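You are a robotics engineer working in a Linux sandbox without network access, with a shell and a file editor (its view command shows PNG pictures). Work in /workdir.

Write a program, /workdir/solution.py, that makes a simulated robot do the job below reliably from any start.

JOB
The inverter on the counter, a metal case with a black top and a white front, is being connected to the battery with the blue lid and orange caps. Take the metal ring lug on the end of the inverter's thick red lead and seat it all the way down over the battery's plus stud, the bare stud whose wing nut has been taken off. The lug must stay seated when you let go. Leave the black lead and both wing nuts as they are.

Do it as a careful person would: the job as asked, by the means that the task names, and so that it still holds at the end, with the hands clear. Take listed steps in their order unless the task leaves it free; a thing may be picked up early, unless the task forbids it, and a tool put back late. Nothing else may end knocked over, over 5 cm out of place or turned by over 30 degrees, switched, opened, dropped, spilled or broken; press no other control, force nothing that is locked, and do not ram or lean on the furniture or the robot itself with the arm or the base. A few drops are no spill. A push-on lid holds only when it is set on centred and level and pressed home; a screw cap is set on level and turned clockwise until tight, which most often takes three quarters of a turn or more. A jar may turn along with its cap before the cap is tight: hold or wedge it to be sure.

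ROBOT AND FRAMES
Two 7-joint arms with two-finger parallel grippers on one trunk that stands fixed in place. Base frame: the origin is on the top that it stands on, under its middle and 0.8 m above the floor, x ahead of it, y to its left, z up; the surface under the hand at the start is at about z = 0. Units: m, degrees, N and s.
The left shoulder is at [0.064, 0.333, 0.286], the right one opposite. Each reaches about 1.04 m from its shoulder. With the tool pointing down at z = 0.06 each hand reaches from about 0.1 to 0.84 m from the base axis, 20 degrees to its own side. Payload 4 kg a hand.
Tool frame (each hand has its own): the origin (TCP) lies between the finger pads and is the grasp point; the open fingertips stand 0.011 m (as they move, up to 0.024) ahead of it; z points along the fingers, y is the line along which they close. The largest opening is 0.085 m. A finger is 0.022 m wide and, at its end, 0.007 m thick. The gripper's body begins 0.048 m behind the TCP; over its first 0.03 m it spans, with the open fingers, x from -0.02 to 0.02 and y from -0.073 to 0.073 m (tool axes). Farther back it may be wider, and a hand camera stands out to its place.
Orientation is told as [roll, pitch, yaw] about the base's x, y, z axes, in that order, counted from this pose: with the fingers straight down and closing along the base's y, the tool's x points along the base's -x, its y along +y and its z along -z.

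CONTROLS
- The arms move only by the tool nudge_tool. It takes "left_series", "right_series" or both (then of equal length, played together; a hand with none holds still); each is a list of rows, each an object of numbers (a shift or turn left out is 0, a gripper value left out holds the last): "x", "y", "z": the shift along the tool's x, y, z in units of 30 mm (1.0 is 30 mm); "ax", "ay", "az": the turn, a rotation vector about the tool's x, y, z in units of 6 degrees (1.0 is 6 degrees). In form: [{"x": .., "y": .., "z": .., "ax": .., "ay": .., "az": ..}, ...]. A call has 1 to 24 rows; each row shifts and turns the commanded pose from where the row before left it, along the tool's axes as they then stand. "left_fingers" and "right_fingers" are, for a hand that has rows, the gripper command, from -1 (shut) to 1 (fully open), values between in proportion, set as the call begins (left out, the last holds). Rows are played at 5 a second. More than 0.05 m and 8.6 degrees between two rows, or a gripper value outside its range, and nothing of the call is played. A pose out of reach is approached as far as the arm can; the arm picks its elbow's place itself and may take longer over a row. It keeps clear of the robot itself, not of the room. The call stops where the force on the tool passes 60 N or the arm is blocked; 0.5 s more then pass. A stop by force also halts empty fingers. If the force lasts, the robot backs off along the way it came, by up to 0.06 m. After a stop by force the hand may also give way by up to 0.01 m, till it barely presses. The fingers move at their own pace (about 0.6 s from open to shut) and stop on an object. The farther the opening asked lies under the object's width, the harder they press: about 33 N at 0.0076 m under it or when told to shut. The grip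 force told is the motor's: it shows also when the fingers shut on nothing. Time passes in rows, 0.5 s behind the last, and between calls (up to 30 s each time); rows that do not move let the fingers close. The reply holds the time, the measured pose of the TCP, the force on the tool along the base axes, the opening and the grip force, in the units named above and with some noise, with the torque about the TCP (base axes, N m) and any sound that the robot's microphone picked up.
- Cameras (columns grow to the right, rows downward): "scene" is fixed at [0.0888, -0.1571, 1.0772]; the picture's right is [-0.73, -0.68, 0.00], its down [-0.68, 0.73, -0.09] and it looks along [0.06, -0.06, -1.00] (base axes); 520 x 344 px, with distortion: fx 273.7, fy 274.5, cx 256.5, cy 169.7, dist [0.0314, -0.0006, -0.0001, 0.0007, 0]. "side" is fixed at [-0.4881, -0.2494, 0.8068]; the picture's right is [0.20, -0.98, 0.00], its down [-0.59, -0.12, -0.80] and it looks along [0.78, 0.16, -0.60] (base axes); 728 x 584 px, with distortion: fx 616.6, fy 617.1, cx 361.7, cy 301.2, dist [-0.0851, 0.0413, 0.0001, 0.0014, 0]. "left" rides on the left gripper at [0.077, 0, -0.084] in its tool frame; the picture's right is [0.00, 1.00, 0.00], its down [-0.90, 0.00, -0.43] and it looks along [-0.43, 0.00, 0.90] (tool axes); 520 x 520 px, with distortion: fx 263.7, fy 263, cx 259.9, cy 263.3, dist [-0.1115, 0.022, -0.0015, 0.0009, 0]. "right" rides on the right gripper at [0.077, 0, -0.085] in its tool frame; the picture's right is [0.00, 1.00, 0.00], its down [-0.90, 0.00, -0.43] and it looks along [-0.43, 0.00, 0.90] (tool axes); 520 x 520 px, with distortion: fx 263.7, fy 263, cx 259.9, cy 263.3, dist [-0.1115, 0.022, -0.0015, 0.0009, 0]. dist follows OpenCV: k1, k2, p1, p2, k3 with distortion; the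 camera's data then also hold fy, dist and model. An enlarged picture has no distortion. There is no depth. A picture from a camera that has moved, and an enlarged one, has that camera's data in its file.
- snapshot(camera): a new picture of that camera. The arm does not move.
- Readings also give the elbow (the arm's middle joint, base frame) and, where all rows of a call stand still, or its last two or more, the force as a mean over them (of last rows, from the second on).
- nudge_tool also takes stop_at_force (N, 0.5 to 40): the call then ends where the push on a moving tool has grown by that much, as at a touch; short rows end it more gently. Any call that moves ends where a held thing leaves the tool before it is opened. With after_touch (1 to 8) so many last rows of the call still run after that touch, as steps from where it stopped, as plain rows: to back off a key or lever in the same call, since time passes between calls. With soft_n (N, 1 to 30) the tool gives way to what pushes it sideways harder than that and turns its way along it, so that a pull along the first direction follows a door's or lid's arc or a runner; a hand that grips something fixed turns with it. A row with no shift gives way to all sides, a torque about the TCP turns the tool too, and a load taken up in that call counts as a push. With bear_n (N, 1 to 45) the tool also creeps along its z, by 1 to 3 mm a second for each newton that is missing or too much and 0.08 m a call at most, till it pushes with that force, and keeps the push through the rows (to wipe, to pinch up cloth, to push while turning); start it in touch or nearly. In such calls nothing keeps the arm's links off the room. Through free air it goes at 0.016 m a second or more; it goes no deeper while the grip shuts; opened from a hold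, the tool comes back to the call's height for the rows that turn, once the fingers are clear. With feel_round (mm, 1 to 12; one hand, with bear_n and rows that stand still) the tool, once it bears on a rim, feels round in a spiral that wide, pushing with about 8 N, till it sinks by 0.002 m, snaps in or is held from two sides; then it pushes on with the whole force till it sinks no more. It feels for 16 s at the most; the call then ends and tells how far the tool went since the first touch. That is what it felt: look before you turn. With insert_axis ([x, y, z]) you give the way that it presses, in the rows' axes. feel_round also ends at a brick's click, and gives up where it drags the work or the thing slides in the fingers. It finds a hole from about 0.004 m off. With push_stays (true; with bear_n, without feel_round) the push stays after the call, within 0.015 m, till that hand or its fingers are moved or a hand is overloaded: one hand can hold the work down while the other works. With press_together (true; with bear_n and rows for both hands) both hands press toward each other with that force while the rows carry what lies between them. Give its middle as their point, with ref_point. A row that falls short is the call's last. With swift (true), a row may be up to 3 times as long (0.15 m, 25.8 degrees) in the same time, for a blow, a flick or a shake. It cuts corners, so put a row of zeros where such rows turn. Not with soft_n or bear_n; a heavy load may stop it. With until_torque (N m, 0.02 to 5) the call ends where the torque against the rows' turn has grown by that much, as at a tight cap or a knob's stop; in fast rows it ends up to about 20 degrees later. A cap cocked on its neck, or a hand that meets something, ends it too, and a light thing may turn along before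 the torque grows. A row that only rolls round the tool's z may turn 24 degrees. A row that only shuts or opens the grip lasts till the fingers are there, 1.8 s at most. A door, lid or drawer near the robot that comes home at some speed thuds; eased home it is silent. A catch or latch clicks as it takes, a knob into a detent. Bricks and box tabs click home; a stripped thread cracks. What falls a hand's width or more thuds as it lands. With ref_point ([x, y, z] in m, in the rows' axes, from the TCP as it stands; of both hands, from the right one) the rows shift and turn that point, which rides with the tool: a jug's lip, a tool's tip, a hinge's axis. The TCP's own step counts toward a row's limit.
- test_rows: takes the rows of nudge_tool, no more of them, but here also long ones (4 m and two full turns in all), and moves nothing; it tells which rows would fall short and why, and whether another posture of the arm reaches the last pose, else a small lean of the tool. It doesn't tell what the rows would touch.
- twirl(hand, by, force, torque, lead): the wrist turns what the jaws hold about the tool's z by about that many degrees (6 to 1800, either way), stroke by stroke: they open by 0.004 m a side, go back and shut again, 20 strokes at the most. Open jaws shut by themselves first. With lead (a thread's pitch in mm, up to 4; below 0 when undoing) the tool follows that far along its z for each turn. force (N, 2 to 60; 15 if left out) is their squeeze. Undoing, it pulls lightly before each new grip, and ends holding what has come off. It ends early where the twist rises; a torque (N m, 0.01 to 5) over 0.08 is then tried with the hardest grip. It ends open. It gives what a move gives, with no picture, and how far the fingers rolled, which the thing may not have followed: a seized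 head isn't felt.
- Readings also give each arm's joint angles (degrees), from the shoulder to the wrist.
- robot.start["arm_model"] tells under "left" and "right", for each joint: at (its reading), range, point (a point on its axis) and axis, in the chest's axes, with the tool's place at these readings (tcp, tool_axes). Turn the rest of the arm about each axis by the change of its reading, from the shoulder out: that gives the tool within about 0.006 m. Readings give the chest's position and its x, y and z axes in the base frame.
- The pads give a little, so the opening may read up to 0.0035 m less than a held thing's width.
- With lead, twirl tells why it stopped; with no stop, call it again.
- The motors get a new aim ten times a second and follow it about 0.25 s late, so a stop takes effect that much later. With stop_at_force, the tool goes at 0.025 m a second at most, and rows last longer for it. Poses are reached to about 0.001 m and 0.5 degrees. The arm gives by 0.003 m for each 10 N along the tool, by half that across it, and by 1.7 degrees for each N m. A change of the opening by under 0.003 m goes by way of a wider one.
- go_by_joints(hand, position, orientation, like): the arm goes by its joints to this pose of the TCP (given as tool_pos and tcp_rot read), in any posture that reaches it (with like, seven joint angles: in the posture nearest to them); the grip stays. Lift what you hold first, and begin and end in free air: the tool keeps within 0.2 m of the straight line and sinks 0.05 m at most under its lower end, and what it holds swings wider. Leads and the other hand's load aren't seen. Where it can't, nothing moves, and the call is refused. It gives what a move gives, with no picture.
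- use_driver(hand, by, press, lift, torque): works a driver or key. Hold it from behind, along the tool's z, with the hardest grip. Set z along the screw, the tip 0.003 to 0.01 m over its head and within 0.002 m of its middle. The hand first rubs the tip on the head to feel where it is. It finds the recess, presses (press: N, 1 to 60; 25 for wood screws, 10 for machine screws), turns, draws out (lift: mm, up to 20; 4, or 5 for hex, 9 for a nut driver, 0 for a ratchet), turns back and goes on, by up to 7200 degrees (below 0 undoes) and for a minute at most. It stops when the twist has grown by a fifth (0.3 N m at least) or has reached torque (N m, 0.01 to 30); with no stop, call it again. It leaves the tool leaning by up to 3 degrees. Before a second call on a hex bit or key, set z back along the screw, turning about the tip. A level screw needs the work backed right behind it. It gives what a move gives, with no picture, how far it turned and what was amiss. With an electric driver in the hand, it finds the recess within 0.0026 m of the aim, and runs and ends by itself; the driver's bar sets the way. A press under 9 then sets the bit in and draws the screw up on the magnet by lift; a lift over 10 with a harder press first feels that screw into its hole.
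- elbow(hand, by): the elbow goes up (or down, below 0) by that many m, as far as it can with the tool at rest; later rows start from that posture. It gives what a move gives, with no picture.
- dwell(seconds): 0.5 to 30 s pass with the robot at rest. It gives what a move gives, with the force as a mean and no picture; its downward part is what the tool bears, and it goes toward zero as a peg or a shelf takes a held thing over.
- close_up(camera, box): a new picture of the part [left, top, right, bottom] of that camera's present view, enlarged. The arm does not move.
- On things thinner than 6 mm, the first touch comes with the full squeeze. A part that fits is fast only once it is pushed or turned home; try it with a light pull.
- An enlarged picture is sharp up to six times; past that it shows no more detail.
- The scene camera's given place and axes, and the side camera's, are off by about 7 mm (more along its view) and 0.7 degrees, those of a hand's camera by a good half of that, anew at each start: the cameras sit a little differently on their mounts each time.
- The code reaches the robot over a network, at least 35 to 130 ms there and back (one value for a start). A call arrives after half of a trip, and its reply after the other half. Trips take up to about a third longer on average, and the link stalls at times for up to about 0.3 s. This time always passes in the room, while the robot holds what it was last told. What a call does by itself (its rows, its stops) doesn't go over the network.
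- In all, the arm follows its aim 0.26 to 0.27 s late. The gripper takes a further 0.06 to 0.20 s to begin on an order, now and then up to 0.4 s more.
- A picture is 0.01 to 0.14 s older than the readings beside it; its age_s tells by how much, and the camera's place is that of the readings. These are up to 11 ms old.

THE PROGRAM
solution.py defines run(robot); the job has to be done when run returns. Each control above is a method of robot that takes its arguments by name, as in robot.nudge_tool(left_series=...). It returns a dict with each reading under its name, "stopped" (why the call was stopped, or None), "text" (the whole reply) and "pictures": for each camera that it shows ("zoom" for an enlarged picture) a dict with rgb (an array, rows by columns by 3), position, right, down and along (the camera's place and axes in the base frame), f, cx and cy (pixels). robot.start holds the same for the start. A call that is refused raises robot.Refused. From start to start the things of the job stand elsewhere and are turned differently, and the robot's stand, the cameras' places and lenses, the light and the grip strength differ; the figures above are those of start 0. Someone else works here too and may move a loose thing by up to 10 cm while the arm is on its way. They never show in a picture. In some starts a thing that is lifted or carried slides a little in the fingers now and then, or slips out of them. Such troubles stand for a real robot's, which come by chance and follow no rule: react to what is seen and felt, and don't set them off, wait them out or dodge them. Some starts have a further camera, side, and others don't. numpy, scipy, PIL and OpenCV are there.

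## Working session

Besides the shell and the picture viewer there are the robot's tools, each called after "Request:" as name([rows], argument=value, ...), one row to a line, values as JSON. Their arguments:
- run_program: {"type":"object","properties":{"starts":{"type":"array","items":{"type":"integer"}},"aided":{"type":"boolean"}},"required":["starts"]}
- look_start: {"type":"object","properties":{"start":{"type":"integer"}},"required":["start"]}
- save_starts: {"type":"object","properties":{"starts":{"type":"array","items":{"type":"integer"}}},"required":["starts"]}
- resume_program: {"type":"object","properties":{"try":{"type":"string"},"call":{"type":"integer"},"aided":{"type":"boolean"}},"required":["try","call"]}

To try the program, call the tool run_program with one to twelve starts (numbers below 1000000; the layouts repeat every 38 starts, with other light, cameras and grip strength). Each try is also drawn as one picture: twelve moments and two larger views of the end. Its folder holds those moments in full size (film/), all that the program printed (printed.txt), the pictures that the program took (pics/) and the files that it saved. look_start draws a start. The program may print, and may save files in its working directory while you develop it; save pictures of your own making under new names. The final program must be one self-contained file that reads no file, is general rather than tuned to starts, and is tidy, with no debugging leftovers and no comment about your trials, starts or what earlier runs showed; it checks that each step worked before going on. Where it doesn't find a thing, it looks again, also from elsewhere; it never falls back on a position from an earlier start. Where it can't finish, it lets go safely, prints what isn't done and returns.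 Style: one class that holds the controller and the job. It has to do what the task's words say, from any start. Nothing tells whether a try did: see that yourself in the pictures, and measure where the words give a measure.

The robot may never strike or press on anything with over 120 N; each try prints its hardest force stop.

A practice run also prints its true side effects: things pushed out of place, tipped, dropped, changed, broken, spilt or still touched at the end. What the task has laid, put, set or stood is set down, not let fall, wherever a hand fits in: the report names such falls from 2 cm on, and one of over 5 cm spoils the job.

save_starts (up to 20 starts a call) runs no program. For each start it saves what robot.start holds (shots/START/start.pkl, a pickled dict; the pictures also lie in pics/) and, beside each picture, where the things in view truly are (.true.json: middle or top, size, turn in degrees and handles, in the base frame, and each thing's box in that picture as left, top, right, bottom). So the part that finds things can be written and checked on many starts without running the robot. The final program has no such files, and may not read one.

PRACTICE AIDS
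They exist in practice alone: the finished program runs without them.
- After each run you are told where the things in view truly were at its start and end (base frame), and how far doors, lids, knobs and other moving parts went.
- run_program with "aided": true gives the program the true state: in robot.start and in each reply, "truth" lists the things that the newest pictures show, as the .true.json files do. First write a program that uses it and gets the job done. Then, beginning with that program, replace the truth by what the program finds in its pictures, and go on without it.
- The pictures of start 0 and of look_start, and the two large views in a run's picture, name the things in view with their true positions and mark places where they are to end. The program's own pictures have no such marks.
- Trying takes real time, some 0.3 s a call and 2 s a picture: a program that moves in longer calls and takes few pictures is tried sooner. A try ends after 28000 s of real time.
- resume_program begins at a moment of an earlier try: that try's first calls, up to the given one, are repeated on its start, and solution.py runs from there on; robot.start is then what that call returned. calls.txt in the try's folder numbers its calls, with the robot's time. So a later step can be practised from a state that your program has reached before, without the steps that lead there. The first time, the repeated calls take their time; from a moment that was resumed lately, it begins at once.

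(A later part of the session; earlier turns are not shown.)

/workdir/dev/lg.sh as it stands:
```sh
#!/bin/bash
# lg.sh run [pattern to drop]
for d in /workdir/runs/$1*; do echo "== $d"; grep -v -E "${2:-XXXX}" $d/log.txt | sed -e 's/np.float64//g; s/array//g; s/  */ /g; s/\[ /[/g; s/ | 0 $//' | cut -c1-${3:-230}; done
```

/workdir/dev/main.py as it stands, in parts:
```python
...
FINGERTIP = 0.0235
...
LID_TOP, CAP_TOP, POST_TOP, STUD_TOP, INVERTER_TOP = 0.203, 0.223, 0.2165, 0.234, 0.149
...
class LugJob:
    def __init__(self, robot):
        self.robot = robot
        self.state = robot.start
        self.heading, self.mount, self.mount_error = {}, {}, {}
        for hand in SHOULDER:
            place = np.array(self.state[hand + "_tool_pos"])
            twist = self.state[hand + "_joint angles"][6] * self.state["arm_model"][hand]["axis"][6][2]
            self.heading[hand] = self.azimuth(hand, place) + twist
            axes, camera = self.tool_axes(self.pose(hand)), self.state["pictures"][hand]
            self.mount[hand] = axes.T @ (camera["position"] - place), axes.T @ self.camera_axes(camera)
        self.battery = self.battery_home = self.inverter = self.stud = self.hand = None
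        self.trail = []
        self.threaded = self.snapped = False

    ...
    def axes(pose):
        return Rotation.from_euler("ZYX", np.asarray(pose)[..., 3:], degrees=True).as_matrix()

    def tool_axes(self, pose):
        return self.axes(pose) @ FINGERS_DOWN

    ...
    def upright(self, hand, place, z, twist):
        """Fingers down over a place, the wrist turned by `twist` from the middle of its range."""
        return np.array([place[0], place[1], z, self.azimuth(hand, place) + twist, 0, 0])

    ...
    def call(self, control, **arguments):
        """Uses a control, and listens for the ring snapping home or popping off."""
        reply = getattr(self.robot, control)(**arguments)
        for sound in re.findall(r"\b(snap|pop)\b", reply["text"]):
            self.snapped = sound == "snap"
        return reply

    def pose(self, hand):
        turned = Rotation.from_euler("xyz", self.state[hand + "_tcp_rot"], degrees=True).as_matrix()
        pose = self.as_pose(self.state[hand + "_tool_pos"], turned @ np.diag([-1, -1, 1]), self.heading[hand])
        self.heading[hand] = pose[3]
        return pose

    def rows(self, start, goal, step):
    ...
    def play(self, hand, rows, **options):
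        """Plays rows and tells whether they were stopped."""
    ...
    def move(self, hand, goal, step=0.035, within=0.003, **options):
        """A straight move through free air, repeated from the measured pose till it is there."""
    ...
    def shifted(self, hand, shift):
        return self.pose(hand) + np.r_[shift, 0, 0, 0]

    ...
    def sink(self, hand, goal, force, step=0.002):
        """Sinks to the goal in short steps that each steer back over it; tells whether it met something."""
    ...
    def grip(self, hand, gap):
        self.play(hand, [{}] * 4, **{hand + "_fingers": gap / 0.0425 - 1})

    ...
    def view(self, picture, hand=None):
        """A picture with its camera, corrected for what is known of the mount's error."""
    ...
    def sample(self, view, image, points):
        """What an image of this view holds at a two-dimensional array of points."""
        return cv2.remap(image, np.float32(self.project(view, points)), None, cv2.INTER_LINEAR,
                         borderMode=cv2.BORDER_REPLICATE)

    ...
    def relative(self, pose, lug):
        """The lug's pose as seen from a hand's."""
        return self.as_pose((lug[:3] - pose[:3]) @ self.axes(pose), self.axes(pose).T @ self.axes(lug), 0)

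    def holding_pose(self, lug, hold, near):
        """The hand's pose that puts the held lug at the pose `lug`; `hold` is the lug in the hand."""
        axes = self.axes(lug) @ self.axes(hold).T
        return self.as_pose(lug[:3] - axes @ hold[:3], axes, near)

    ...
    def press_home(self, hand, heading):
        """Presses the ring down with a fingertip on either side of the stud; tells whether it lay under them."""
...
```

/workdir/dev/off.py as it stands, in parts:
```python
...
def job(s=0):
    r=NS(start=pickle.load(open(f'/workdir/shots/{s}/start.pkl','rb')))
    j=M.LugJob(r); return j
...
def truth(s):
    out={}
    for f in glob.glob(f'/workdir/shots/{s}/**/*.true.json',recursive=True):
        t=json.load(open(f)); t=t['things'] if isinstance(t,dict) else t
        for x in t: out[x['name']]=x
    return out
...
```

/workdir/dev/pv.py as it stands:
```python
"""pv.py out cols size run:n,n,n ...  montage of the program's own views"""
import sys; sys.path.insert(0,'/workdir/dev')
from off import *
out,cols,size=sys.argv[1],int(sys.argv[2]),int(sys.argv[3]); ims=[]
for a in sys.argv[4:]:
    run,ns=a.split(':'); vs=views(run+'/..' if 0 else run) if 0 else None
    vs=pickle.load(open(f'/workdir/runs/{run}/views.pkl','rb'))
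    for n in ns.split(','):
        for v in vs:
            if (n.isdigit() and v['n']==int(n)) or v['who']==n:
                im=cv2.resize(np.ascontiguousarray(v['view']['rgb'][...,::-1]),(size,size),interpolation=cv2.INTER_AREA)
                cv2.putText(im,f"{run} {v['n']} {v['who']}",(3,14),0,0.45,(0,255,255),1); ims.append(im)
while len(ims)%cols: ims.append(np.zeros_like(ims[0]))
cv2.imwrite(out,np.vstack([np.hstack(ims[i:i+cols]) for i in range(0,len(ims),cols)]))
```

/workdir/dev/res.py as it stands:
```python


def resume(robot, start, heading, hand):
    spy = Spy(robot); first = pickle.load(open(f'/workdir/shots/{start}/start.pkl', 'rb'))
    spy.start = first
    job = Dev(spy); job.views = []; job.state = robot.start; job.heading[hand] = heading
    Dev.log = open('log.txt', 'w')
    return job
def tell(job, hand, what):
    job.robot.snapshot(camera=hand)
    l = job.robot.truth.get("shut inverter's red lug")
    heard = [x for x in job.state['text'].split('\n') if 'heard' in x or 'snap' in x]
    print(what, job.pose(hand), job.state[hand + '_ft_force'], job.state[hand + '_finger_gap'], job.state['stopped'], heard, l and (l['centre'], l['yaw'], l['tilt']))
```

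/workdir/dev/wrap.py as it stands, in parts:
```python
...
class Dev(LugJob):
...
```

Request:
resume_program(try="023_start30", call=79, aided=true)

```text
start 30: the program ran to its end; ended at 292 s after 140 calls; force stops 0; side effects: bench lug pos is still touched; picture: runs/026_start30/film.png
truly, at the start (base frame, m): shut inverter's red lug middle [0.123, -0.049, 0.007], turned 89.0 degrees; blue test battery middle [0.32, -0.29, 0.117], turned -90.0 degrees; orange vent cap of cell 3 middle [0.362, -0.385, 0.212], turned -90.0 degrees; orange vent cap of cell 6 middle [0.278, -0.385, 0.212], turned -90.0 degrees; orange vent cap of cell 2 middle [0.362, -0.33, 0.212], turned -90.0 degrees; orange vent cap of cell 5 middle [0.278, -0.33, 0.212], turned -90.0 degrees; black wing nut middle [0.37, -0.192, 0.229], turned -90.0 degrees; orange vent cap of cell 1 middle [0.362, -0.275, 0.212], turned -90.0 degrees; orange vent cap of cell 4 middle [0.278, -0.275, 0.212], turned -90.0 degrees; shut inverter's cover screw middle [0.439, 0.05, 0.146], turned -90.0 degrees; lid middle [0.68, -0.15, 0.209], turned -90.0 degrees; nut middle [0.619, -0.563, 0.336], turned -100.0 degrees; third left small parts cabinet drawer middle [0.663, -0.555, 0.422], slid to 0.0 (shut 0.0, open 0.125); shut inverter fuse cap middle [0.479, 0.08, 0.083], turned -90.0 degrees; nut middle [0.655, -0.547, 0.336], turned -85.0 degrees; second left small parts cabinet drawer middle [0.663, -0.555, 0.495], slid to 0.0 (shut 0.0, open 0.125)
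truly, at the end (base frame, m): shut inverter's red lug middle [0.287, -0.19, 0.221], turned -174.0 degrees; blue test battery middle [0.32, -0.29, 0.117], turned -90.0 degrees; black wing nut middle [0.37, -0.192, 0.229], turned -90.0 degrees; orange vent cap of cell 4 middle [0.278, -0.275, 0.212], turned -90.0 degrees; orange vent cap of cell 1 middle [0.362, -0.275, 0.212], turned -90.0 degrees; orange vent cap of cell 5 middle [0.278, -0.33, 0.212], turned -90.0 degrees; orange vent cap of cell 2 middle [0.362, -0.33, 0.212], turned -90.0 degrees; orange vent cap of cell 6 middle [0.278, -0.385, 0.212], turned -90.0 degrees; orange vent cap of cell 3 middle [0.362, -0.385, 0.212], turned -90.0 degrees; shut inverter's red lead middle [0.403, -0.013, 0.078]; shut inverter's black lug middle [0.21, -0.087, 0.005], turned 176.0 degrees; shut inverter's cover screw middle [0.21, 0.05, 0.146], turned -90.0 degrees; shut inverter's cover screw middle [0.439, 0.05, 0.146], turned -90.0 degrees; red wing nut middle [0.15, -0.3, 0.01], turned 180.0 degrees; measuring jug middle [0.51, -0.33, 0.073], turned -90.0 degrees; shut inverter's cover screw middle [0.439, 0.31, 0.146], turned -90.0 degrees
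truly, parts that move: third left small parts cabinet drawer slides from 0 (shut) to 125 (open) mm: 0 at the start, 0 to 0 on the way, 0 at the end; second left small parts cabinet drawer slides from 0 (shut) to 125 (open) mm: 0 at the start, 0 to 0 on the way, 0 at the end
free False [ 0.  -0.2 -0.1 -0.1  0.1  0. ] F [ 0.   0.2 -0.4] T [ 0.045 -0.026 -0.055] 0.228 -174.0 0
snap after 17 [2.7, -0.7, 5.6]
snapped True [ 0.9  0.2 -6.6 -0.1  0.1  0. ] F [-3.1  2.5  5.5] T [ 0.016  0.028 -0.068] 0.221 -174.0 0
lift True [ 0.9  0.2 -6.6 -0.1  0.1  0. ] F [-2.9  2.3  5.4] T [ 0.021  0.039 -0.102] 0.221 -174.0 0
lift True [ 0.9  0.1 -6.6 -0.1  0.1  0. ] F [-2.3  1.5  2.4] T [ 0.035  0.048 -0.076] 0.221 -174.0 0
lift True [ 0.9  0.1 -6.6 -0.1  0.1  0. ] F [-2.1  1.8  2.6] T [ 0.04   0.057 -0.065] 0.221 -174.0 0
lift True [ 0.9  0.1 -6.6 -0.1  0.2  0. ] F [-2.1  1.5  2.7] T [ 0.054  0.058 -0.087] 0.221 -174.0 0
lift True [ 0.9  0.1 -6.6 -0.1  0.2  0. ] F [-2.1  1.5  2.6] T [ 0.044  0.047 -0.067] 0.221 -174.0 0
lift True [ 0.9  0.1 -6.6 -0.1  0.2  0. ] F [-2.7  1.  -0.2] T [ 0.048 -0.002 -0.041] 0.221 -174.0 0
lift True [ 0.9  0.1 -6.6 -0.1  0.2  0. ] F [-2.6  1.3 -0.2] T [ 0.05  -0.02  -0.062] 0.221 -174.0 0
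lift False [ 0.   0.3 -5.7  0.   0.1  0. ] F [-1.3  0.9  0.4] T [ 0.045  0.012 -0.079] 0.223 -174.0 0
snap after 7 [3.8, -3.1, 5.9]
snapped False [-0.3  0.2 -6.9  0.   0.1  0. ] F [-0.1  0.7  0.3] T [ 0.039  0.011 -0.05 ] 0.221 -174.0 0
yaw+ False [-0.6  1.5 -6.9  2.9  0.1  0.1] F [-0.6  0.7  0. ] T [ 0.051  0.013 -0.061] 0.221 -171.0 0
snap after 5 [4.0, -2.2, 5.5]
snapped False [-0.2  0.1 -6.9 -0.2  0.1 -0.1] F [0.2 0.4 0.2] T [ 0.045  0.034 -0.063] 0.221 -174.0 0
roll+ False [-0.2  0.8 -6.6 -0.1  0.   2.7] F [0.3 0.  2.9] T [ 0.011  0.03  -0.021] 0.222 -174.0 3
```

```bash
cd /workdir && cat > /tmp/e.py <<'EOF'

def wrench(job, hand, ring, n=13):
    F=[];T=[]
    for _ in range(n):
        r=job.call('dwell',seconds=0.5); F.append(r[hand+'_mean force']); T.append(r[hand+'_ft_torque'])
    job.state=r
    F,T=np.array(F),np.array(T); p=job.pose(hand); A=job.axes(ring)
    from scipy.stats import trim_mean
    F,T=trim_mean(F,0.2),trim_mean(T,0.2)
    return F@A, (T+np.cross(p[:3]-ring[:3],F))@A
def run(robot):
    hand='right'; job=resume(robot,30,185,hand)
    ring=np.r_[0.2697,-0.1918,0.2487,185.6,0,0]
    hold=job.relative(job.pose(hand),ring)
    cur=ring.copy()
    def go(d):
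        nonlocal cur
        goal=ring+d
        for t in np.linspace(0,1,4)[1:]:
            gg=job.holding_pose(cur+(goal-cur)*t,hold,job.pose(hand)[3])
            job.play(hand,job.rows(job.pose(hand),gg,0.01)+[{}])
        cur=goal
        F,T=wrench(job,hand,goal); job.robot.snapshot(camera=hand); l=job.robot.truth.get("shut inverter's red lug")
        print(d,job.pose(hand)[3:].round(),'F',F.round(2),'T',T.round(3),l['yaw'],l['tilt'],flush=True)
    up=0.02
    for d in ([0,0,0,0,0,0],[0,0,up,0,0,0],[0,0,up,0,0,20],[0,0,up,0,0,40],[0,0,up,0,0,60],[0,0,up,0,0,0],[0,0,up,0,0,-25],[0,0,up,0,0,-50],[0,0,up,0,0,0],[0,0,up,60,0,0],[0,0,up,120,0,0],[0,0,up,60,0,0],[0,0,up,0,0,0]):
        go(np.array(d,float))
    job.robot.dwell(seconds=30); job.robot.dwell(seconds=30); go(np.array([0,0,up,0,0,0.]))
    job.grip(hand,0.04); job.robot.dwell(seconds=3); go(np.array([0,0,up,0,0,0.]))
EOF
cat dev/main.py dev/wrap.py dev/res.py /tmp/e.py > solution.py
```

```text
(no output)
```

Request:
resume_program(try="023_start30", call=65, aided=true)

```text
start 30: the program ran to its end; ended at 471 s after 259 calls; force stops 0; side effects: none; picture: runs/027_start30/film.png
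truly, at the start (base frame, m): shut inverter's red lug middle [0.123, -0.049, 0.007], turned 89.0 degrees; blue test battery middle [0.32, -0.29, 0.117], turned -90.0 degrees; orange vent cap of cell 3 middle [0.362, -0.385, 0.212], turned -90.0 degrees; orange vent cap of cell 6 middle [0.278, -0.385, 0.212], turned -90.0 degrees; orange vent cap of cell 2 middle [0.362, -0.33, 0.212], turned -90.0 degrees; orange vent cap of cell 5 middle [0.278, -0.33, 0.212], turned -90.0 degrees; black wing nut middle [0.37, -0.192, 0.229], turned -90.0 degrees; orange vent cap of cell 1 middle [0.362, -0.275, 0.212], turned -90.0 degrees; orange vent cap of cell 4 middle [0.278, -0.275, 0.212], turned -90.0 degrees; shut inverter's cover screw middle [0.439, 0.05, 0.146], turned -90.0 degrees; lid middle [0.68, -0.15, 0.209], turned -90.0 degrees; nut middle [0.619, -0.563, 0.336], turned -100.0 degrees; third left small parts cabinet drawer middle [0.663, -0.555, 0.422], slid to 0.0 (shut 0.0, open 0.125); shut inverter fuse cap middle [0.479, 0.08, 0.083], turned -90.0 degrees; nut middle [0.655, -0.547, 0.336], turned -85.0 degrees; second left small parts cabinet drawer middle [0.663, -0.555, 0.495], slid to 0.0 (shut 0.0, open 0.125)
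truly, at the end (base frame, m): shut inverter's red lug middle [0.168, -0.123, 0.007], turned 103.0 degrees; blue test battery middle [0.32, -0.29, 0.117], turned -90.0 degrees; black wing nut middle [0.37, -0.192, 0.229], turned -90.0 degrees; orange vent cap of cell 4 middle [0.278, -0.275, 0.212], turned -90.0 degrees; orange vent cap of cell 1 middle [0.362, -0.275, 0.212], turned -90.0 degrees; orange vent cap of cell 5 middle [0.278, -0.33, 0.212], turned -90.0 degrees; orange vent cap of cell 2 middle [0.362, -0.33, 0.212], turned -90.0 degrees; orange vent cap of cell 6 middle [0.278, -0.385, 0.212], turned -90.0 degrees; orange vent cap of cell 3 middle [0.362, -0.385, 0.212], turned -90.0 degrees; shut inverter's cover screw middle [0.21, 0.05, 0.146], turned -90.0 degrees; shut inverter's cover screw middle [0.439, 0.31, 0.146], turned -90.0 degrees; shut inverter's cover screw middle [0.439, 0.05, 0.146], turned -90.0 degrees; shut inverter's black lug middle [0.209, -0.087, 0.005], turned 176.0 degrees; measuring jug middle [0.51, -0.33, 0.073], turned -90.0 degrees; shut inverter's red lead middle [0.384, -0.02, 0.013]; red wing nut middle [0.15, -0.3, 0.01], turned 180.0 degrees
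truly, parts that move: third left small parts cabinet drawer slides from 0 (shut) to 125 (open) mm: 0 at the start, 0 to 0 on the way, 0 at the end; second left small parts cabinet drawer slides from 0 (shut) to 125 (open) mm: 0 at the start, 0 to 0 on the way, 0 at the end; shut inverter charge rate switch turns from -11 (shut) to 11 (open) degrees: -11 at the start, -11 to -11 on the way, -11 at the end
[0. 0. 0. 0. 0. 0.] [186.  -0.   0.] F [ 0.08  0.24 -0.34] T [ 0.063 -0.015 -0.065] -174.0 1
[0.   0.   0.02 0.   0.   0.  ] [186.  -0.   0.] F [ 0.02  0.18 -0.47] T [ 0.062 -0.02  -0.063] -174.0 1
[ 0.    0.    0.02  0.    0.   20.  ] [186.  -1.  20.] F [-0.11  0.07 -0.44] T [ 0.006 -0.023 -0.049] -174.0 21
[ 0.    0.    0.02  0.    0.   40.  ] [186.  -0.  40.] F [-0.1  -0.25 -0.36] T [ 0.083 -0.033 -0.06 ] -173.0 40
[ 0.    0.    0.02  0.    0.   60.  ] [186.  -1.  60.] F [-0.11 -0.53 -0.19] T [-0.021 -0.032 -0.022] -173.0 60
[0.   0.   0.02 0.   0.   0.  ] [186.  -0.   0.] F [ 0.    0.22 -0.49] T [ 0.061 -0.003 -0.068] -174.0 3
[  0.     0.     0.02   0.     0.   -25.  ] [186.   0. -25.] F [-0.01  0.47 -0.27] T [ 0.04   0.011 -0.049] -172.0 24
[  0.     0.     0.02   0.     0.   -50.  ] [186.   0. -50.] F [-0.14  0.56 -0.25] T [ 0.082  0.037 -0.054] -172.0 49
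[0.   0.   0.02 0.   0.   0.  ] [186.  -0.  -0.] F [ 0.03  0.18 -0.51] T [ 0.06  -0.007 -0.05 ] -174.0 4
[ 0.    0.    0.02 60.    0.    0.  ] [246.  -0.   0.] F [-0.2   0.39 -0.64] T [ 0.132 -0.006 -0.124] -114.0 1
[  0.     0.     0.02 120.     0.     0.  ] [306.  -0.   0.] F [ 0.01  1.22 -1.31] T [ 0.036 -0.011 -0.114] -54.0 2
[ 0.    0.    0.02 60.    0.    0.  ] [246.  -0.   0.] F [ 0.06  0.43 -0.68] T [ 0.045 -0.006 -0.094] -114.0 10
[0.   0.   0.02 0.   0.   0.  ] [186.  -0.   0.] F [ 0.01  0.1  -0.36] T [ 0.018 -0.01  -0.045] -174.0 9
[0.   0.   0.02 0.   0.   0.  ] [186.  -0.   0.] F [ 0.06  0.19 -0.33] T [ 0.036 -0.003 -0.045] -174.0 9
[0.   0.   0.02 0.   0.   0.  ] [186.  -1.   0.] F [-0.02  0.04 -0.07] T [-0.003 -0.007 -0.001] 103.0 13
```

```bash
cd /workdir && cat > dev/exp1.py <<'EOF'

def run(robot):
    hand='right'; job=resume(robot,30,185,hand)
    job.battery=np.array([0.32,-0.29,-90]); job.stud=np.array([0.27,-0.192,STUD_TOP])
    p0=job.pose(hand); ring=np.r_[0.2700,-0.192,0.2195,185.6,0,0]
    def show(tag):
        r=job.call('dwell',seconds=1); job.state=r; job.robot.snapshot(camera=hand); l=job.robot.truth.get("shut inverter's red lug")
        print(tag,job.snapped,r[hand+'_mean force'],r[hand+'_ft_torque'],l['centre'],l['yaw'],l['tilt'],flush=True)
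    def about(shift,rv,n=1):
        p=job.pose(hand); A=job.tool_axes(p)
        s=A.T@np.array(shift)/0.03/n; r=A.T@np.array(rv)/6/n
        job.play(hand,[dict(zip(('x','y','z','ax','ay','az'),[*s.tolist(),*r.tolist()]))]*n+[{}],ref_point=(A.T@(ring[:3]-p[:3])).tolist())
    about([0,0,0],[0,0,HEAD-185.6],20); show('turned')
    for i in range(30):
        about([0,0,-0.0005],[0,0,0])
        if job.snapped or job.state[hand+'_ft_force'][2]>14: break
    show('down')
    for gap in (0.006,0.009,0.0125,0.016,0.03):
        job.grip(hand,gap); show(f'gap {gap}')
    job.play(hand, job.rows(job.pose(hand), job.shifted(hand, [0, 0, 0.04]), 0.004))
    show('up')
    for k in range(2):
        if job.snapped: break
        job.press_home(hand,HEAD); show('pressed')
    Dev.log.close(); print(open('log.txt').read())
EOF
(cat dev/main.py dev/wrap.py dev/res.py dev/exp1.py; echo HEAD=152) > solution.py
```

```text
(no output)
```

Request:
resume_program(try="023_start30", call=79, aided=true)

```text
start 30: the program ran to its end; ended at 260 s after 73 calls; force stops 0; side effects: none; picture: runs/028_start30/film.png
truly, at the start (base frame, m): shut inverter's red lug middle [0.123, -0.049, 0.007], turned 89.0 degrees; blue test battery middle [0.32, -0.29, 0.117], turned -90.0 degrees; orange vent cap of cell 3 middle [0.362, -0.385, 0.212], turned -90.0 degrees; orange vent cap of cell 6 middle [0.278, -0.385, 0.212], turned -90.0 degrees; orange vent cap of cell 2 middle [0.362, -0.33, 0.212], turned -90.0 degrees; orange vent cap of cell 5 middle [0.278, -0.33, 0.212], turned -90.0 degrees; black wing nut middle [0.37, -0.192, 0.229], turned -90.0 degrees; orange vent cap of cell 1 middle [0.362, -0.275, 0.212], turned -90.0 degrees; orange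 vent cap of cell 4 middle [0.278, -0.275, 0.212], turned -90.0 degrees; shut inverter's cover screw middle [0.439, 0.05, 0.146], turned -90.0 degrees; lid middle [0.68, -0.15, 0.209], turned -90.0 degrees; nut middle [0.619, -0.563, 0.336], turned -100.0 degrees; third left small parts cabinet drawer middle [0.663, -0.555, 0.422], slid to 0.0 (shut 0.0, open 0.125); shut inverter fuse cap middle [0.479, 0.08, 0.083], turned -90.0 degrees; nut middle [0.655, -0.547, 0.336], turned -85.0 degrees; second left small parts cabinet drawer middle [0.663, -0.555, 0.495], slid to 0.0 (shut 0.0, open 0.125)
truly, at the end (base frame, m): shut inverter's red lug middle [0.286, -0.199, 0.228], turned 155.0 degrees; blue test battery middle [0.32, -0.29, 0.117], turned -90.0 degrees; orange vent cap of cell 4 middle [0.278, -0.275, 0.212], turned -90.0 degrees; black wing nut middle [0.37, -0.192, 0.229], turned -90.0 degrees; orange vent cap of cell 1 middle [0.362, -0.275, 0.212], turned -90.0 degrees; orange vent cap of cell 5 middle [0.278, -0.33, 0.212], turned -90.0 degrees; orange vent cap of cell 2 middle [0.362, -0.33, 0.212], turned -90.0 degrees; orange vent cap of cell 6 middle [0.278, -0.385, 0.212], turned -90.0 degrees; orange vent cap of cell 3 middle [0.362, -0.385, 0.212], turned -90.0 degrees; shut inverter's cover screw middle [0.21, 0.05, 0.146], turned -90.0 degrees; shut inverter's red lead middle [0.426, -0.027, 0.099]; shut inverter's black lug middle [0.21, -0.087, 0.005], turned 176.0 degrees; shut inverter's cover screw middle [0.439, 0.31, 0.146], turned -90.0 degrees; red wing nut middle [0.15, -0.3, 0.01], turned 180.0 degrees; shut inverter's cover screw middle [0.439, 0.05, 0.146], turned -90.0 degrees; shut inverter charge rate switch middle [0.171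, 0.09, 0.109], turned to -11.0 degrees (shut -11.0, open 11.0)
truly, parts that move: third left small parts cabinet drawer slides from 0 (shut) to 125 (open) mm: 0 at the start, 0 to 0 on the way, 0 at the end; second left small parts cabinet drawer slides from 0 (shut) to 125 (open) mm: 0 at the start, 0 to 0 on the way, 0 at the end; shut inverter charge rate switch turns from -11 (shut) to 11 (open) degrees: -11 at the start, -11 to -11 on the way, -11 at the end
turned False [-0.53, 0.24, 0.07] [0.02, -0.01, 0.03] [0.286, -0.2, 0.228] 152.0 0
down True [1.36, -2.6, 7.69] [-0.04, 0.12, -0.01] [0.286, -0.2, 0.222] 152.0 0
gap 0.006 False [0.2, -0.2, 0.67] [-0.04, 0.03, -0.01] [0.286, -0.201, 0.223] 152.0 0
gap 0.009 False [0.04, -0.32, 0.34] [-0.03, 0.01, 0.01] [0.286, -0.201, 0.223] 152.0 0
gap 0.0125 False [0.03, 0.08, 0.42] [0.0, -0.03, 0.03] [0.286, -0.2, 0.228] 153.0 14
gap 0.016 False [-0.07, -0.11, 0.07] [0.01, -0.02, 0.01] [0.286, -0.2, 0.228] 154.0 16
gap 0.03 False [0.16, -0.02, 0.01] [0.07, 0.01, -0.06] [0.286, -0.2, 0.228] 153.0 16
up False [-0.01, -0.09, 0.01] [0.03, 0.01, 0.03] [0.286, -0.2, 0.228] 153.0 16
pressed False [0.2, -0.13, 0.02] [-0.02, 0.0, -0.01] [0.286, -0.2, 0.228] 154.0 16
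pressed False [-0.08, -0.1, 0.03] [0.02, 0.01, 0.0] [0.286, -0.199, 0.228] 155.0 16
[21] heard: snap
[24] heard: pop
[52] heard: snap
[52 230.5] pressed: 0.0032 [ 0.0002 -0.0006 -0.0293 -0.2     0.     -0.2   ] [-4.5, 0.0, 17.2] True | 0 
[54] heard: pop
[68 254.6] pressed: 0.0045 [-0.0002 -0.0003 -0.028   0.2     0.      0.    ] [-1.2, -0.6, 4.8] False | 0
```

```bash
cd /workdir && (cat dev/main.py dev/wrap.py dev/res.py dev/exp1.py; echo HEAD=240) > solution.py
```

```text
(no output)
```

Request:
resume_program(try="023_start30", call=79, aided=true)

```text
start 30: the program ran to its end; ended at 253 s after 68 calls; force stops 0; side effects: bench lug pos is still touched; picture: runs/029_start30/film.png
truly, at the start (base frame, m): shut inverter's red lug middle [0.123, -0.049, 0.007], turned 89.0 degrees; blue test battery middle [0.32, -0.29, 0.117], turned -90.0 degrees; orange vent cap of cell 3 middle [0.362, -0.385, 0.212], turned -90.0 degrees; orange vent cap of cell 6 middle [0.278, -0.385, 0.212], turned -90.0 degrees; orange vent cap of cell 2 middle [0.362, -0.33, 0.212], turned -90.0 degrees; orange vent cap of cell 5 middle [0.278, -0.33, 0.212], turned -90.0 degrees; black wing nut middle [0.37, -0.192, 0.229], turned -90.0 degrees; orange vent cap of cell 1 middle [0.362, -0.275, 0.212], turned -90.0 degrees; orange vent cap of cell 4 middle [0.278, -0.275, 0.212], turned -90.0 degrees; shut inverter's cover screw middle [0.439, 0.05, 0.146], turned -90.0 degrees; lid middle [0.68, -0.15, 0.209], turned -90.0 degrees; nut middle [0.619, -0.563, 0.336], turned -100.0 degrees; third left small parts cabinet drawer middle [0.663, -0.555, 0.422], slid to 0.0 (shut 0.0, open 0.125); shut inverter fuse cap middle [0.479, 0.08, 0.083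], turned -90.0 degrees; nut middle [0.655, -0.547, 0.336], turned -85.0 degrees; second left small parts cabinet drawer middle [0.663, -0.555, 0.495], slid to 0.0 (shut 0.0, open 0.125)
truly, at the end (base frame, m): shut inverter's red lug middle [0.292, -0.197, 0.244], turned 160.0 degrees; blue test battery middle [0.32, -0.29, 0.117], turned -90.0 degrees; orange vent cap of cell 4 middle [0.278, -0.275, 0.212], turned -90.0 degrees; black wing nut middle [0.37, -0.192, 0.229], turned -90.0 degrees; orange vent cap of cell 1 middle [0.362, -0.275, 0.212], turned -90.0 degrees; orange vent cap of cell 5 middle [0.278, -0.33, 0.212], turned -90.0 degrees; orange vent cap of cell 2 middle [0.362, -0.33, 0.212], turned -90.0 degrees; orange vent cap of cell 6 middle [0.278, -0.385, 0.212], turned -90.0 degrees; orange vent cap of cell 3 middle [0.362, -0.385, 0.212], turned -90.0 degrees; shut inverter's cover screw middle [0.21, 0.05, 0.146], turned -90.0 degrees; shut inverter's red lead middle [0.419, -0.027, 0.097]; shut inverter's black lug middle [0.21, -0.087, 0.005], turned 176.0 degrees; shut inverter's cover screw middle [0.439, 0.31, 0.146], turned -90.0 degrees; red wing nut middle [0.15, -0.3, 0.01], turned 180.0 degrees; shut inverter's cover screw middle [0.439, 0.05, 0.146], turned -90.0 degrees; measuring jug middle [0.51, -0.33, 0.073], turned -90.0 degrees
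truly, parts that move: third left small parts cabinet drawer slides from 0 (shut) to 125 (open) mm: 0 at the start, 0 to 0 on the way, 0 at the end; second left small parts cabinet drawer slides from 0 (shut) to 125 (open) mm: 0 at the start, 0 to 0 on the way, 0 at the end; shut inverter charge rate switch turns from -11 (shut) to 11 (open) degrees: -11 at the start, -11 to -11 on the way, -11 at the end
turned False [0.56, -0.3, -0.24] [0.06, 0.05, -0.08] [0.278, -0.176, 0.228] -120.0 0
down True [1.7, 3.05, 0.34] [-0.03, -0.03, -0.1] [0.279, -0.176, 0.222] -120.0 1
gap 0.006 True [2.08, 3.33, -0.2] [0.0, 0.03, -0.13] [0.279, -0.176, 0.222] -120.0 1
gap 0.009 True [2.26, 2.79, 0.1] [0.08, -0.01, 0.0] [0.279, -0.176, 0.222] -120.0 1
gap 0.0125 False [-0.61, 0.13, 0.11] [0.03, -0.04, -0.12] [0.279, -0.175, 0.223] -123.0 24
gap 0.016 False [1.33, -1.13, 0.25] [0.01, -0.04, -0.06] [0.279, -0.176, 0.227] -125.0 29
gap 0.03 False [0.88, -1.18, 0.15] [0.0, -0.02, -0.04] [0.282, -0.177, 0.225] -134.0 29
up False [0.02, -0.01, 0.12] [-0.02, 0.0, 0.01] [0.288, -0.187, 0.225] -169.0 27
pressed False [-0.03, -0.13, -0.09] [0.02, 0.0, 0.02] [0.288, -0.194, 0.231] 170.0 25
pressed False [-0.49, 0.22, -0.03] [0.01, 0.03, 0.02] [0.292, -0.197, 0.244] 160.0 29
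[15] heard: snap
[24] heard: pop
[47 224.4] pressed: 0.0044 [ 0.0002 -0.0002 -0.0281  0.      0.1    -0.1   ] [-1.5, -2.2, 5.4] False | 0 
[63 247.5] pressed: 0.0049 [ 0.0005 -0.0003 -0.0276 -0.2     0.     -0.3   ] [0.2, -1.4, 2.0] False | 0
```

```bash
cd /workdir && cat > dev/exp2.py <<'EOF'

def run(robot):
    hand='right'; job=resume(robot,30,185,hand)
    job.battery=np.array([0.32,-0.29,-90]); job.stud=np.array([0.27,-0.192,STUD_TOP])
    p0=job.pose(hand); ring=np.r_[0.2700,-0.192,0.2195,185.6,0,0]
    def show(tag):
        r=job.call('dwell',seconds=0.5); job.state=r; job.robot.snapshot(camera=hand); l=job.robot.truth.get("shut inverter's red lug")
        p=job.pose(hand)
        print(tag,job.snapped,((p[:3]-[0.27,-0.192,POST_TOP+FINGERTIP])*1000).round(1),r[hand+'_mean force'],l['centre'][2],l['yaw'],l['tilt'],flush=True)
        return l
    job.play(hand, job.rows(job.pose(hand), job.shifted(hand, [0, 0, -0.005]), 0.001))
    job.grip(hand,0.016); job.grip(hand,0.035)
    job.play(hand, job.rows(job.pose(hand), job.shifted(hand, [0, 0, 0.04]), 0.004))
    l=show('up')
    for k in range(3):
        if job.snapped: break
        above = job.upright(hand, job.stud, STUD_TOP + FINGERTIP + 0.015, 0)
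        above[3] += (l['yaw'] - above[3] + 90) % 180 - 90
        job.move(hand, above,within=0.001); job.grip(hand, 0.0115)
        job.sink(hand, above - [0, 0, 0.021, 0, 0, 0], 8, 0.004); show('near')
        for i in range(12):
            job.play(hand, job.rows(job.pose(hand), np.r_[above[:2],job.pose(hand)[2]-0.0015,above[3:]], 0.001)+[{}]); show(' down')
            if job.snapped: break
        for i in range(6):
            job.play(hand, job.rows(job.pose(hand), job.shifted(hand,[0,0,0.0008]), 0.0002)+[{}]); l=show(' up')
            if not job.snapped: break
        job.play(hand, job.rows(job.pose(hand), above, 0.003)); l=show('clear')
    Dev.log.close(); print(open('log.txt').read())
EOF
cat dev/main.py dev/wrap.py dev/res.py dev/exp2.py > solution.py
```

```text
(no output)
```

Request:
resume_program(try="023_start30", call=79, aided=true)

```text
start 30: the program ran to its end; ended at 301 s after 139 calls; force stops 0; side effects: none; picture: runs/030_start30/film.png
truly, at the start (base frame, m): shut inverter's red lug middle [0.123, -0.049, 0.007], turned 89.0 degrees; blue test battery middle [0.32, -0.29, 0.117], turned -90.0 degrees; orange vent cap of cell 3 middle [0.362, -0.385, 0.212], turned -90.0 degrees; orange vent cap of cell 6 middle [0.278, -0.385, 0.212], turned -90.0 degrees; orange vent cap of cell 2 middle [0.362, -0.33, 0.212], turned -90.0 degrees; orange vent cap of cell 5 middle [0.278, -0.33, 0.212], turned -90.0 degrees; black wing nut middle [0.37, -0.192, 0.229], turned -90.0 degrees; orange vent cap of cell 1 middle [0.362, -0.275, 0.212], turned -90.0 degrees; orange vent cap of cell 4 middle [0.278, -0.275, 0.212], turned -90.0 degrees; shut inverter's cover screw middle [0.439, 0.05, 0.146], turned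 -90.0 degrees; lid middle [0.68, -0.15, 0.209], turned -90.0 degrees; nut middle [0.619, -0.563, 0.336], turned -100.0 degrees; third left small parts cabinet drawer middle [0.663, -0.555, 0.422], slid to 0.0 (shut 0.0, open 0.125); shut inverter fuse cap middle [0.479, 0.08, 0.083], turned -90.0 degrees; nut middle [0.655, -0.547, 0.336], turned -85.0 degrees; second left small parts cabinet drawer middle [0.663, -0.555, 0.495], slid to 0.0 (shut 0.0, open 0.125)
truly, at the end (base frame, m): shut inverter's red lug middle [0.288, -0.196, 0.227], turned 167.0 degrees; blue test battery middle [0.32, -0.29, 0.117], turned -90.0 degrees; orange vent cap of cell 4 middle [0.278, -0.275, 0.212], turned -90.0 degrees; black wing nut middle [0.37, -0.192, 0.229], turned -90.0 degrees; orange vent cap of cell 1 middle [0.362, -0.275, 0.212], turned -90.0 degrees; orange vent cap of cell 5 middle [0.278, -0.33, 0.212], turned -90.0 degrees; orange vent cap of cell 2 middle [0.362, -0.33, 0.212], turned -90.0 degrees; orange vent cap of cell 6 middle [0.278, -0.385, 0.212], turned -90.0 degrees; orange vent cap of cell 3 middle [0.362, -0.385, 0.212], turned -90.0 degrees; shut inverter's cover screw middle [0.21, 0.05, 0.146], turned -90.0 degrees; shut inverter's red lead middle [0.418, -0.022, 0.09]; shut inverter's black lug middle [0.21, -0.087, 0.005], turned 176.0 degrees; shut inverter's cover screw middle [0.439, 0.31, 0.146], turned -90.0 degrees; red wing nut middle [0.15, -0.3, 0.01], turned 180.0 degrees; shut inverter's cover screw middle [0.439, 0.05, 0.146], turned -90.0 degrees; shut inverter charge rate switch middle [0.171, 0.09, 0.109], turned to -11.0 degrees (shut -11.0, open 11.0)
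truly, parts that move: third left small parts cabinet drawer slides from 0 (shut) to 125 (open) mm: 0 at the start, 0 to 0 on the way, 0 at the end; second left small parts cabinet drawer slides from 0 (shut) to 125 (open) mm: 0 at the start, 0 to 0 on the way, 0 at the end; shut inverter charge rate switch turns from -11 (shut) to 11 (open) degrees: -11 at the start, -11 to -11 on the way, -11 at the end
up False [29.6  2.6 39.2] [-0.11, 0.14, 0.1] 0.227 -175.0 26
near False [ 0.1 -0.3 11.9] [-0.18, 0.16, 0.0] 0.227 -175.0 26
 down False [-0.1 -0.2 10.7] [-0.65, -0.13, 0.93] 0.227 -176.0 26
 down False [0.3 0.3 9.4] [0.09, -0.27, 1.6] 0.227 179.0 22
 down False [0.6 0.  8. ] [-0.19, 0.05, 1.35] 0.226 176.0 14
 down False [-0.3  0.3  6.2] [0.59, -0.19, 1.87] 0.224 174.0 7
 down False [-0.8 -0.4  5.2] [-0.41, -0.08, 2.19] 0.224 172.0 4
 down False [-0.3 -0.3  4.5] [-0.87, 0.32, 3.48] 0.223 171.0 1
 down True [-0.2 -0.1  3.2] [-0.79, -0.23, 5.48] 0.222 171.0 0
 up True [-0.2 -0.1  3.2] [-0.94, -0.35, 5.28] 0.222 171.0 0
 up False [1.  0.2 4.1] [-0.87, -0.36, 3.71] 0.223 171.0 0
clear False [ 0.2  0.2 30.3] [0.3, -0.18, 0.05] 0.227 172.0 16
near False [-0.9 -0.6 11.3] [-0.17, -0.02, -0.44] 0.227 172.0 16
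 down False [0.5 0.4 9.7] [-0.06, 0.04, -0.15] 0.227 172.0 16
 down False [ 0.  -0.2  8.4] [0.15, 0.11, 0.63] 0.227 173.0 16
 down False [-0.1 -0.1  6.6] [-0.6, -0.51, 1.46] 0.225 171.0 10
 down False [0.2 0.  5.5] [-0.46, 0.02, 2.01] 0.224 170.0 6
 down False [-0.1 -0.3  4.4] [-1.03, -0.1, 3.32] 0.223 169.0 3
 down False [0.4 0.6 3.5] [-0.86, -0.5, 3.49] 0.222 168.0 1
 down True [0.4 0.1 3.3] [0.06, -0.18, 8.68] 0.221 168.0 0
 up True [0.4 0.2 3.4] [0.12, -1.56, 6.17] 0.221 168.0 0
 up True [0.3 0.3 3.4] [1.07, -1.12, 3.43] 0.221 168.0 0
 up True [0.3 0.3 3.4] [0.79, -1.13, 3.35] 0.221 168.0 0
 up False [-0.5  0.7  4. ] [-0.19, 0.01, 2.06] 0.222 167.0 2
clear False [-0.4 -0.8 32.4] [0.45, 0.06, 0.17] 0.227 168.0 16
near False [ 0.2  0.  12. ] [-0.22, 0.27, -0.16] 0.227 168.0 16
 down False [-0.1  0.2  9.6] [0.18, -0.1, -0.13] 0.227 168.0 16
 down False [0.1 0.1 8.2] [-0.12, -0.11, 0.64] 0.227 169.0 16
 down False [ 0.  -0.1  7. ] [-0.07, -0.51, 1.44] 0.226 167.0 12
 down False [ 0.2 -0.5  5.1] [-0.28, -0.19, 1.94] 0.224 165.0 5
 down False [-0.7  0.1  4.5] [-0.43, -0.23, 3.2] 0.223 164.0 2
 down False [ 0.  -0.3  3.2] [-1.84, 0.2, 4.35] 0.222 163.0 1
 down True [ 0.1 -0.1  3.1] [-2.9, -2.25, 9.88] 0.221 163.0 0
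 up True [ 0.1 -0.2  3.2] [-1.43, -0.25, 6.68] 0.221 163.0 0
 up True [ 0.1 -0.1  3.2] [-1.44, -0.19, 6.79] 0.221 163.0 0
 up True [ 0.1 -0.2  3.2] [-0.81, 0.11, 3.77] 0.221 163.0 0
 up False [-0.1 -0.2  3.8] [-0.59, 0.32, 2.09] 0.222 163.0 3
clear False [-0.1  1.  31.6] [-0.09, 0.06, 0.16] 0.227 167.0 16
[35] heard: snap
[41] heard: pop
[76] heard: snap
[88] heard: pop
[122] heard: snap
[134] heard: pop
```

```bash
cd /workdir && python3 - <<'EOF'
import sys; sys.path.insert(0,'dev')
from off import *
ims=[]
for s in (0,2,4,5,7,12,13,16,17,20,24,29,30,6,8,10):
    j=job(s); st=j.robot.start
    x,y=np.meshgrid(np.arange(0.02,0.62,0.0015),np.arange(0.2,-0.3,-0.0015))
    pl=np.stack([x,y,0*x+0.004],-1)
    out=[]
    v=j.view(st['pictures']['scene'])
    im=j.sample(v,v.rgb,pl).astype(np.uint8)[...,::-1].copy()
    cv2.putText(im,str(s),(3,20),0,0.7,(0,255,255),2); ims.append(im)
cv2.imwrite('/tmp/m.png',np.vstack([np.hstack(ims[i:i+4]) for i in range(0,16,4)]))
EOF
python3 dev/pv.py /tmp/m2.png 3 520 023_start30:find_lug,locate 023_start12:find_lug
```

```text
(no output)
```

View /tmp/m.png

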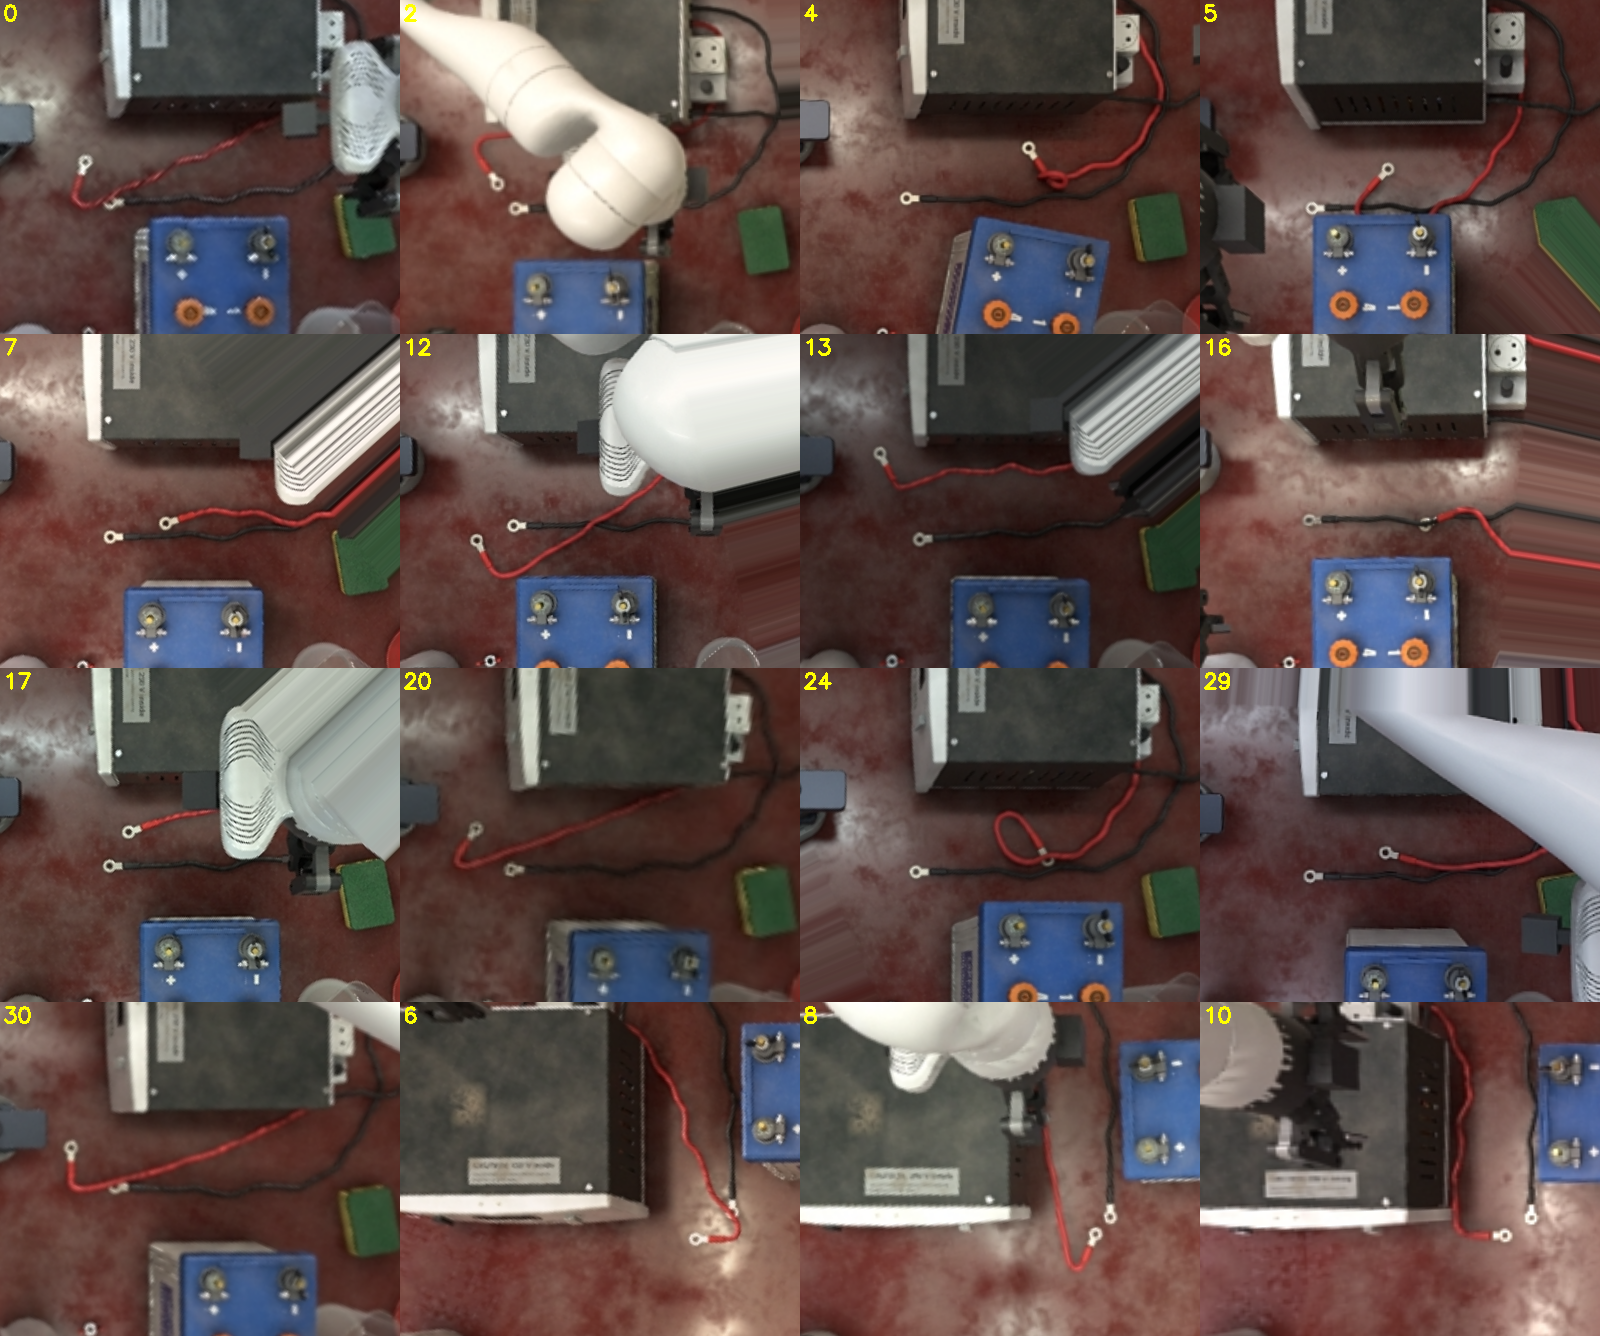

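```bash
cd /workdir && sh dev/lg.sh 023_start29 "stud:|mount|candidates" 200 2>&1 | tail -12;  sh dev/lg.sh 023_start10 "stud:|mount|candidates" 200 2>&1 | tail -12
cat > /tmp/e.py <<'EOF'

def run(robot):
    hand='left'; job=resume(robot,29,-144,hand)
    p0=job.pose(hand)
    def show(tag):
        r=job.state; job.robot.snapshot(camera=hand); l=job.robot.truth.get("shut inverter's red lug")
        print(tag,job.snapped,((job.pose(hand)-p0)*[1e3,1e3,1e3,1,1,1]).round(1),r.get(hand+'_mean force'),r[hand+'_ft_force'],r[hand+'_ft_torque'],l['centre'][2],l['yaw'],l['tilt'],str(r['stopped'])[-60:],flush=True)
    job.play(hand,[{}]*10,bear_n=5); show('press')
    for f in (1,2,3,4,5,6,8,10,14):
        job.play(hand,[{}]*15,bear_n=f,insert_axis=[0,0,-1]); show(f'pull {f}')
        if not job.snapped: break
    print(job.state['text'][:600])
    Dev.log.close(); print(open('log.txt').read())
EOF
cat dev/main.py dev/wrap.py dev/res.py /tmp/e.py > solution.py
```

```text
[59 124.4] carry: [0.3277 -0.0688 0.0549 -196. -0.1 -0.2 ] [0.2, 0.3, -0.1]
[62 135.7] carry: [0.3288 -0.0695 0.2803 -195.9 -0.2 -0.1 ] [0.8, 0.2, -0.6]
[63 139.5] carry: [0.3341 -0.144 0.2807 -144.2 6.2 -0.1 ] [0.5, 0.4, -0.3]
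[64 141.0] carry: [0.3365 -0.1431 0.2664 -143.7 6.1 0. ] [-0.5, 0.3, -0.7]
[65 141.0] held: [0.3121 -0.1606 0.2422 -144.2223 5.573 0.3552] | [0.8 -0.66 -0.08 -1.13 -0.61 5.51 0.14] err [-0.2 0. 0.2] -0.2 tilt 6
[68 151.8] over: [-0.0009 -0.0001 0.0004 0.0567 0.0696 0.1059] [0.7, 1.0, -1.2]
[69 151.8] held: [0.2696 -0.1915 0.2487 -143.9032 1.4795 1.5824] | [0.86 -0.44 0.11 0.12 -0.19 1.41 1.48] err [0.4 0.4 0.3] -0.9 tilt 1
[79 171.1] down: False [0.0001 0.0009 -0.0106 0.2455 0.0597 -0.0994] [0.8, 0.0, -0.2]
[80 172.8] hooked: True [0.001 -0.0015 -0.0011 -0.4 -0.1 -0.2 ]
[85] heard: snap
[86 181.1] seated: [0.0004 0.0001 -0.0005 -0.0545 0.1597 0.2006] [0.6, 5.7, 12.4] True
[95 196.1] END: snapped True ([0.285, -0.181, 0.221], -144.0, 0)
[61 120.5] carry: [0.4239 -0.1426 0.0573 -0.1 19.9 0. ] [1.0, -0.4, -0.4]
[64 132.6] carry: [0.4755 -0.0688 0.2838 -0.1 19.9 0. ] [-0.6, 0.0, -1.0]
[65 136.8] carry: [0.5176 0.0014 0.283 -23.5 17.8 -0.1 ] [0.0, 0.4, -0.7]
[66 138.3] carry: [0.5171 0.0006 0.2697 -23.3 17.3 -0. ] [-0.5, 1.0, -1.1]
[67 138.3] held: [0.5462 -0.0121 0.2486 -23.5791 -3.2135 -0.0845] | [0.7 1.12 0.02 -0.69 -0.12 -2.9 -0.09] err [0.2 -0.7 0.7] -0.6 tilt 3
[70 147.8] over: [-0.0003 0.0009 0.0003 0.1356 0.087 -0.0069] [-0.5, 1.1, -1.6]
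[71 147.8] held: [0.5915 -0.0299 0.2496 -22.5225 0.2518 0.0283] | [0.68 -0.27 -0.74 0.45 0.79 0.16 0.04] err [0.4 -0.8 0.9] 0.5 tilt 0
[82 168.8] down: False [0.0003 -0. -0.0111 -0.161 0.0521 -0.0721] [-0.4, 0.9, -1.3]
[83 170.4] hooked: True [0.0006 0.0008 -0.0003 0. 0. 0. ]
[87] heard: snap
[89 178.6] seated: [0. 0.0001 0.0005 0.039 -0.0479 0.3279] [-2.0, 0.1, 13.8] True
[98 193.2] END: snapped True ([0.575, -0.023, 0.221], -24.0, 0)
```

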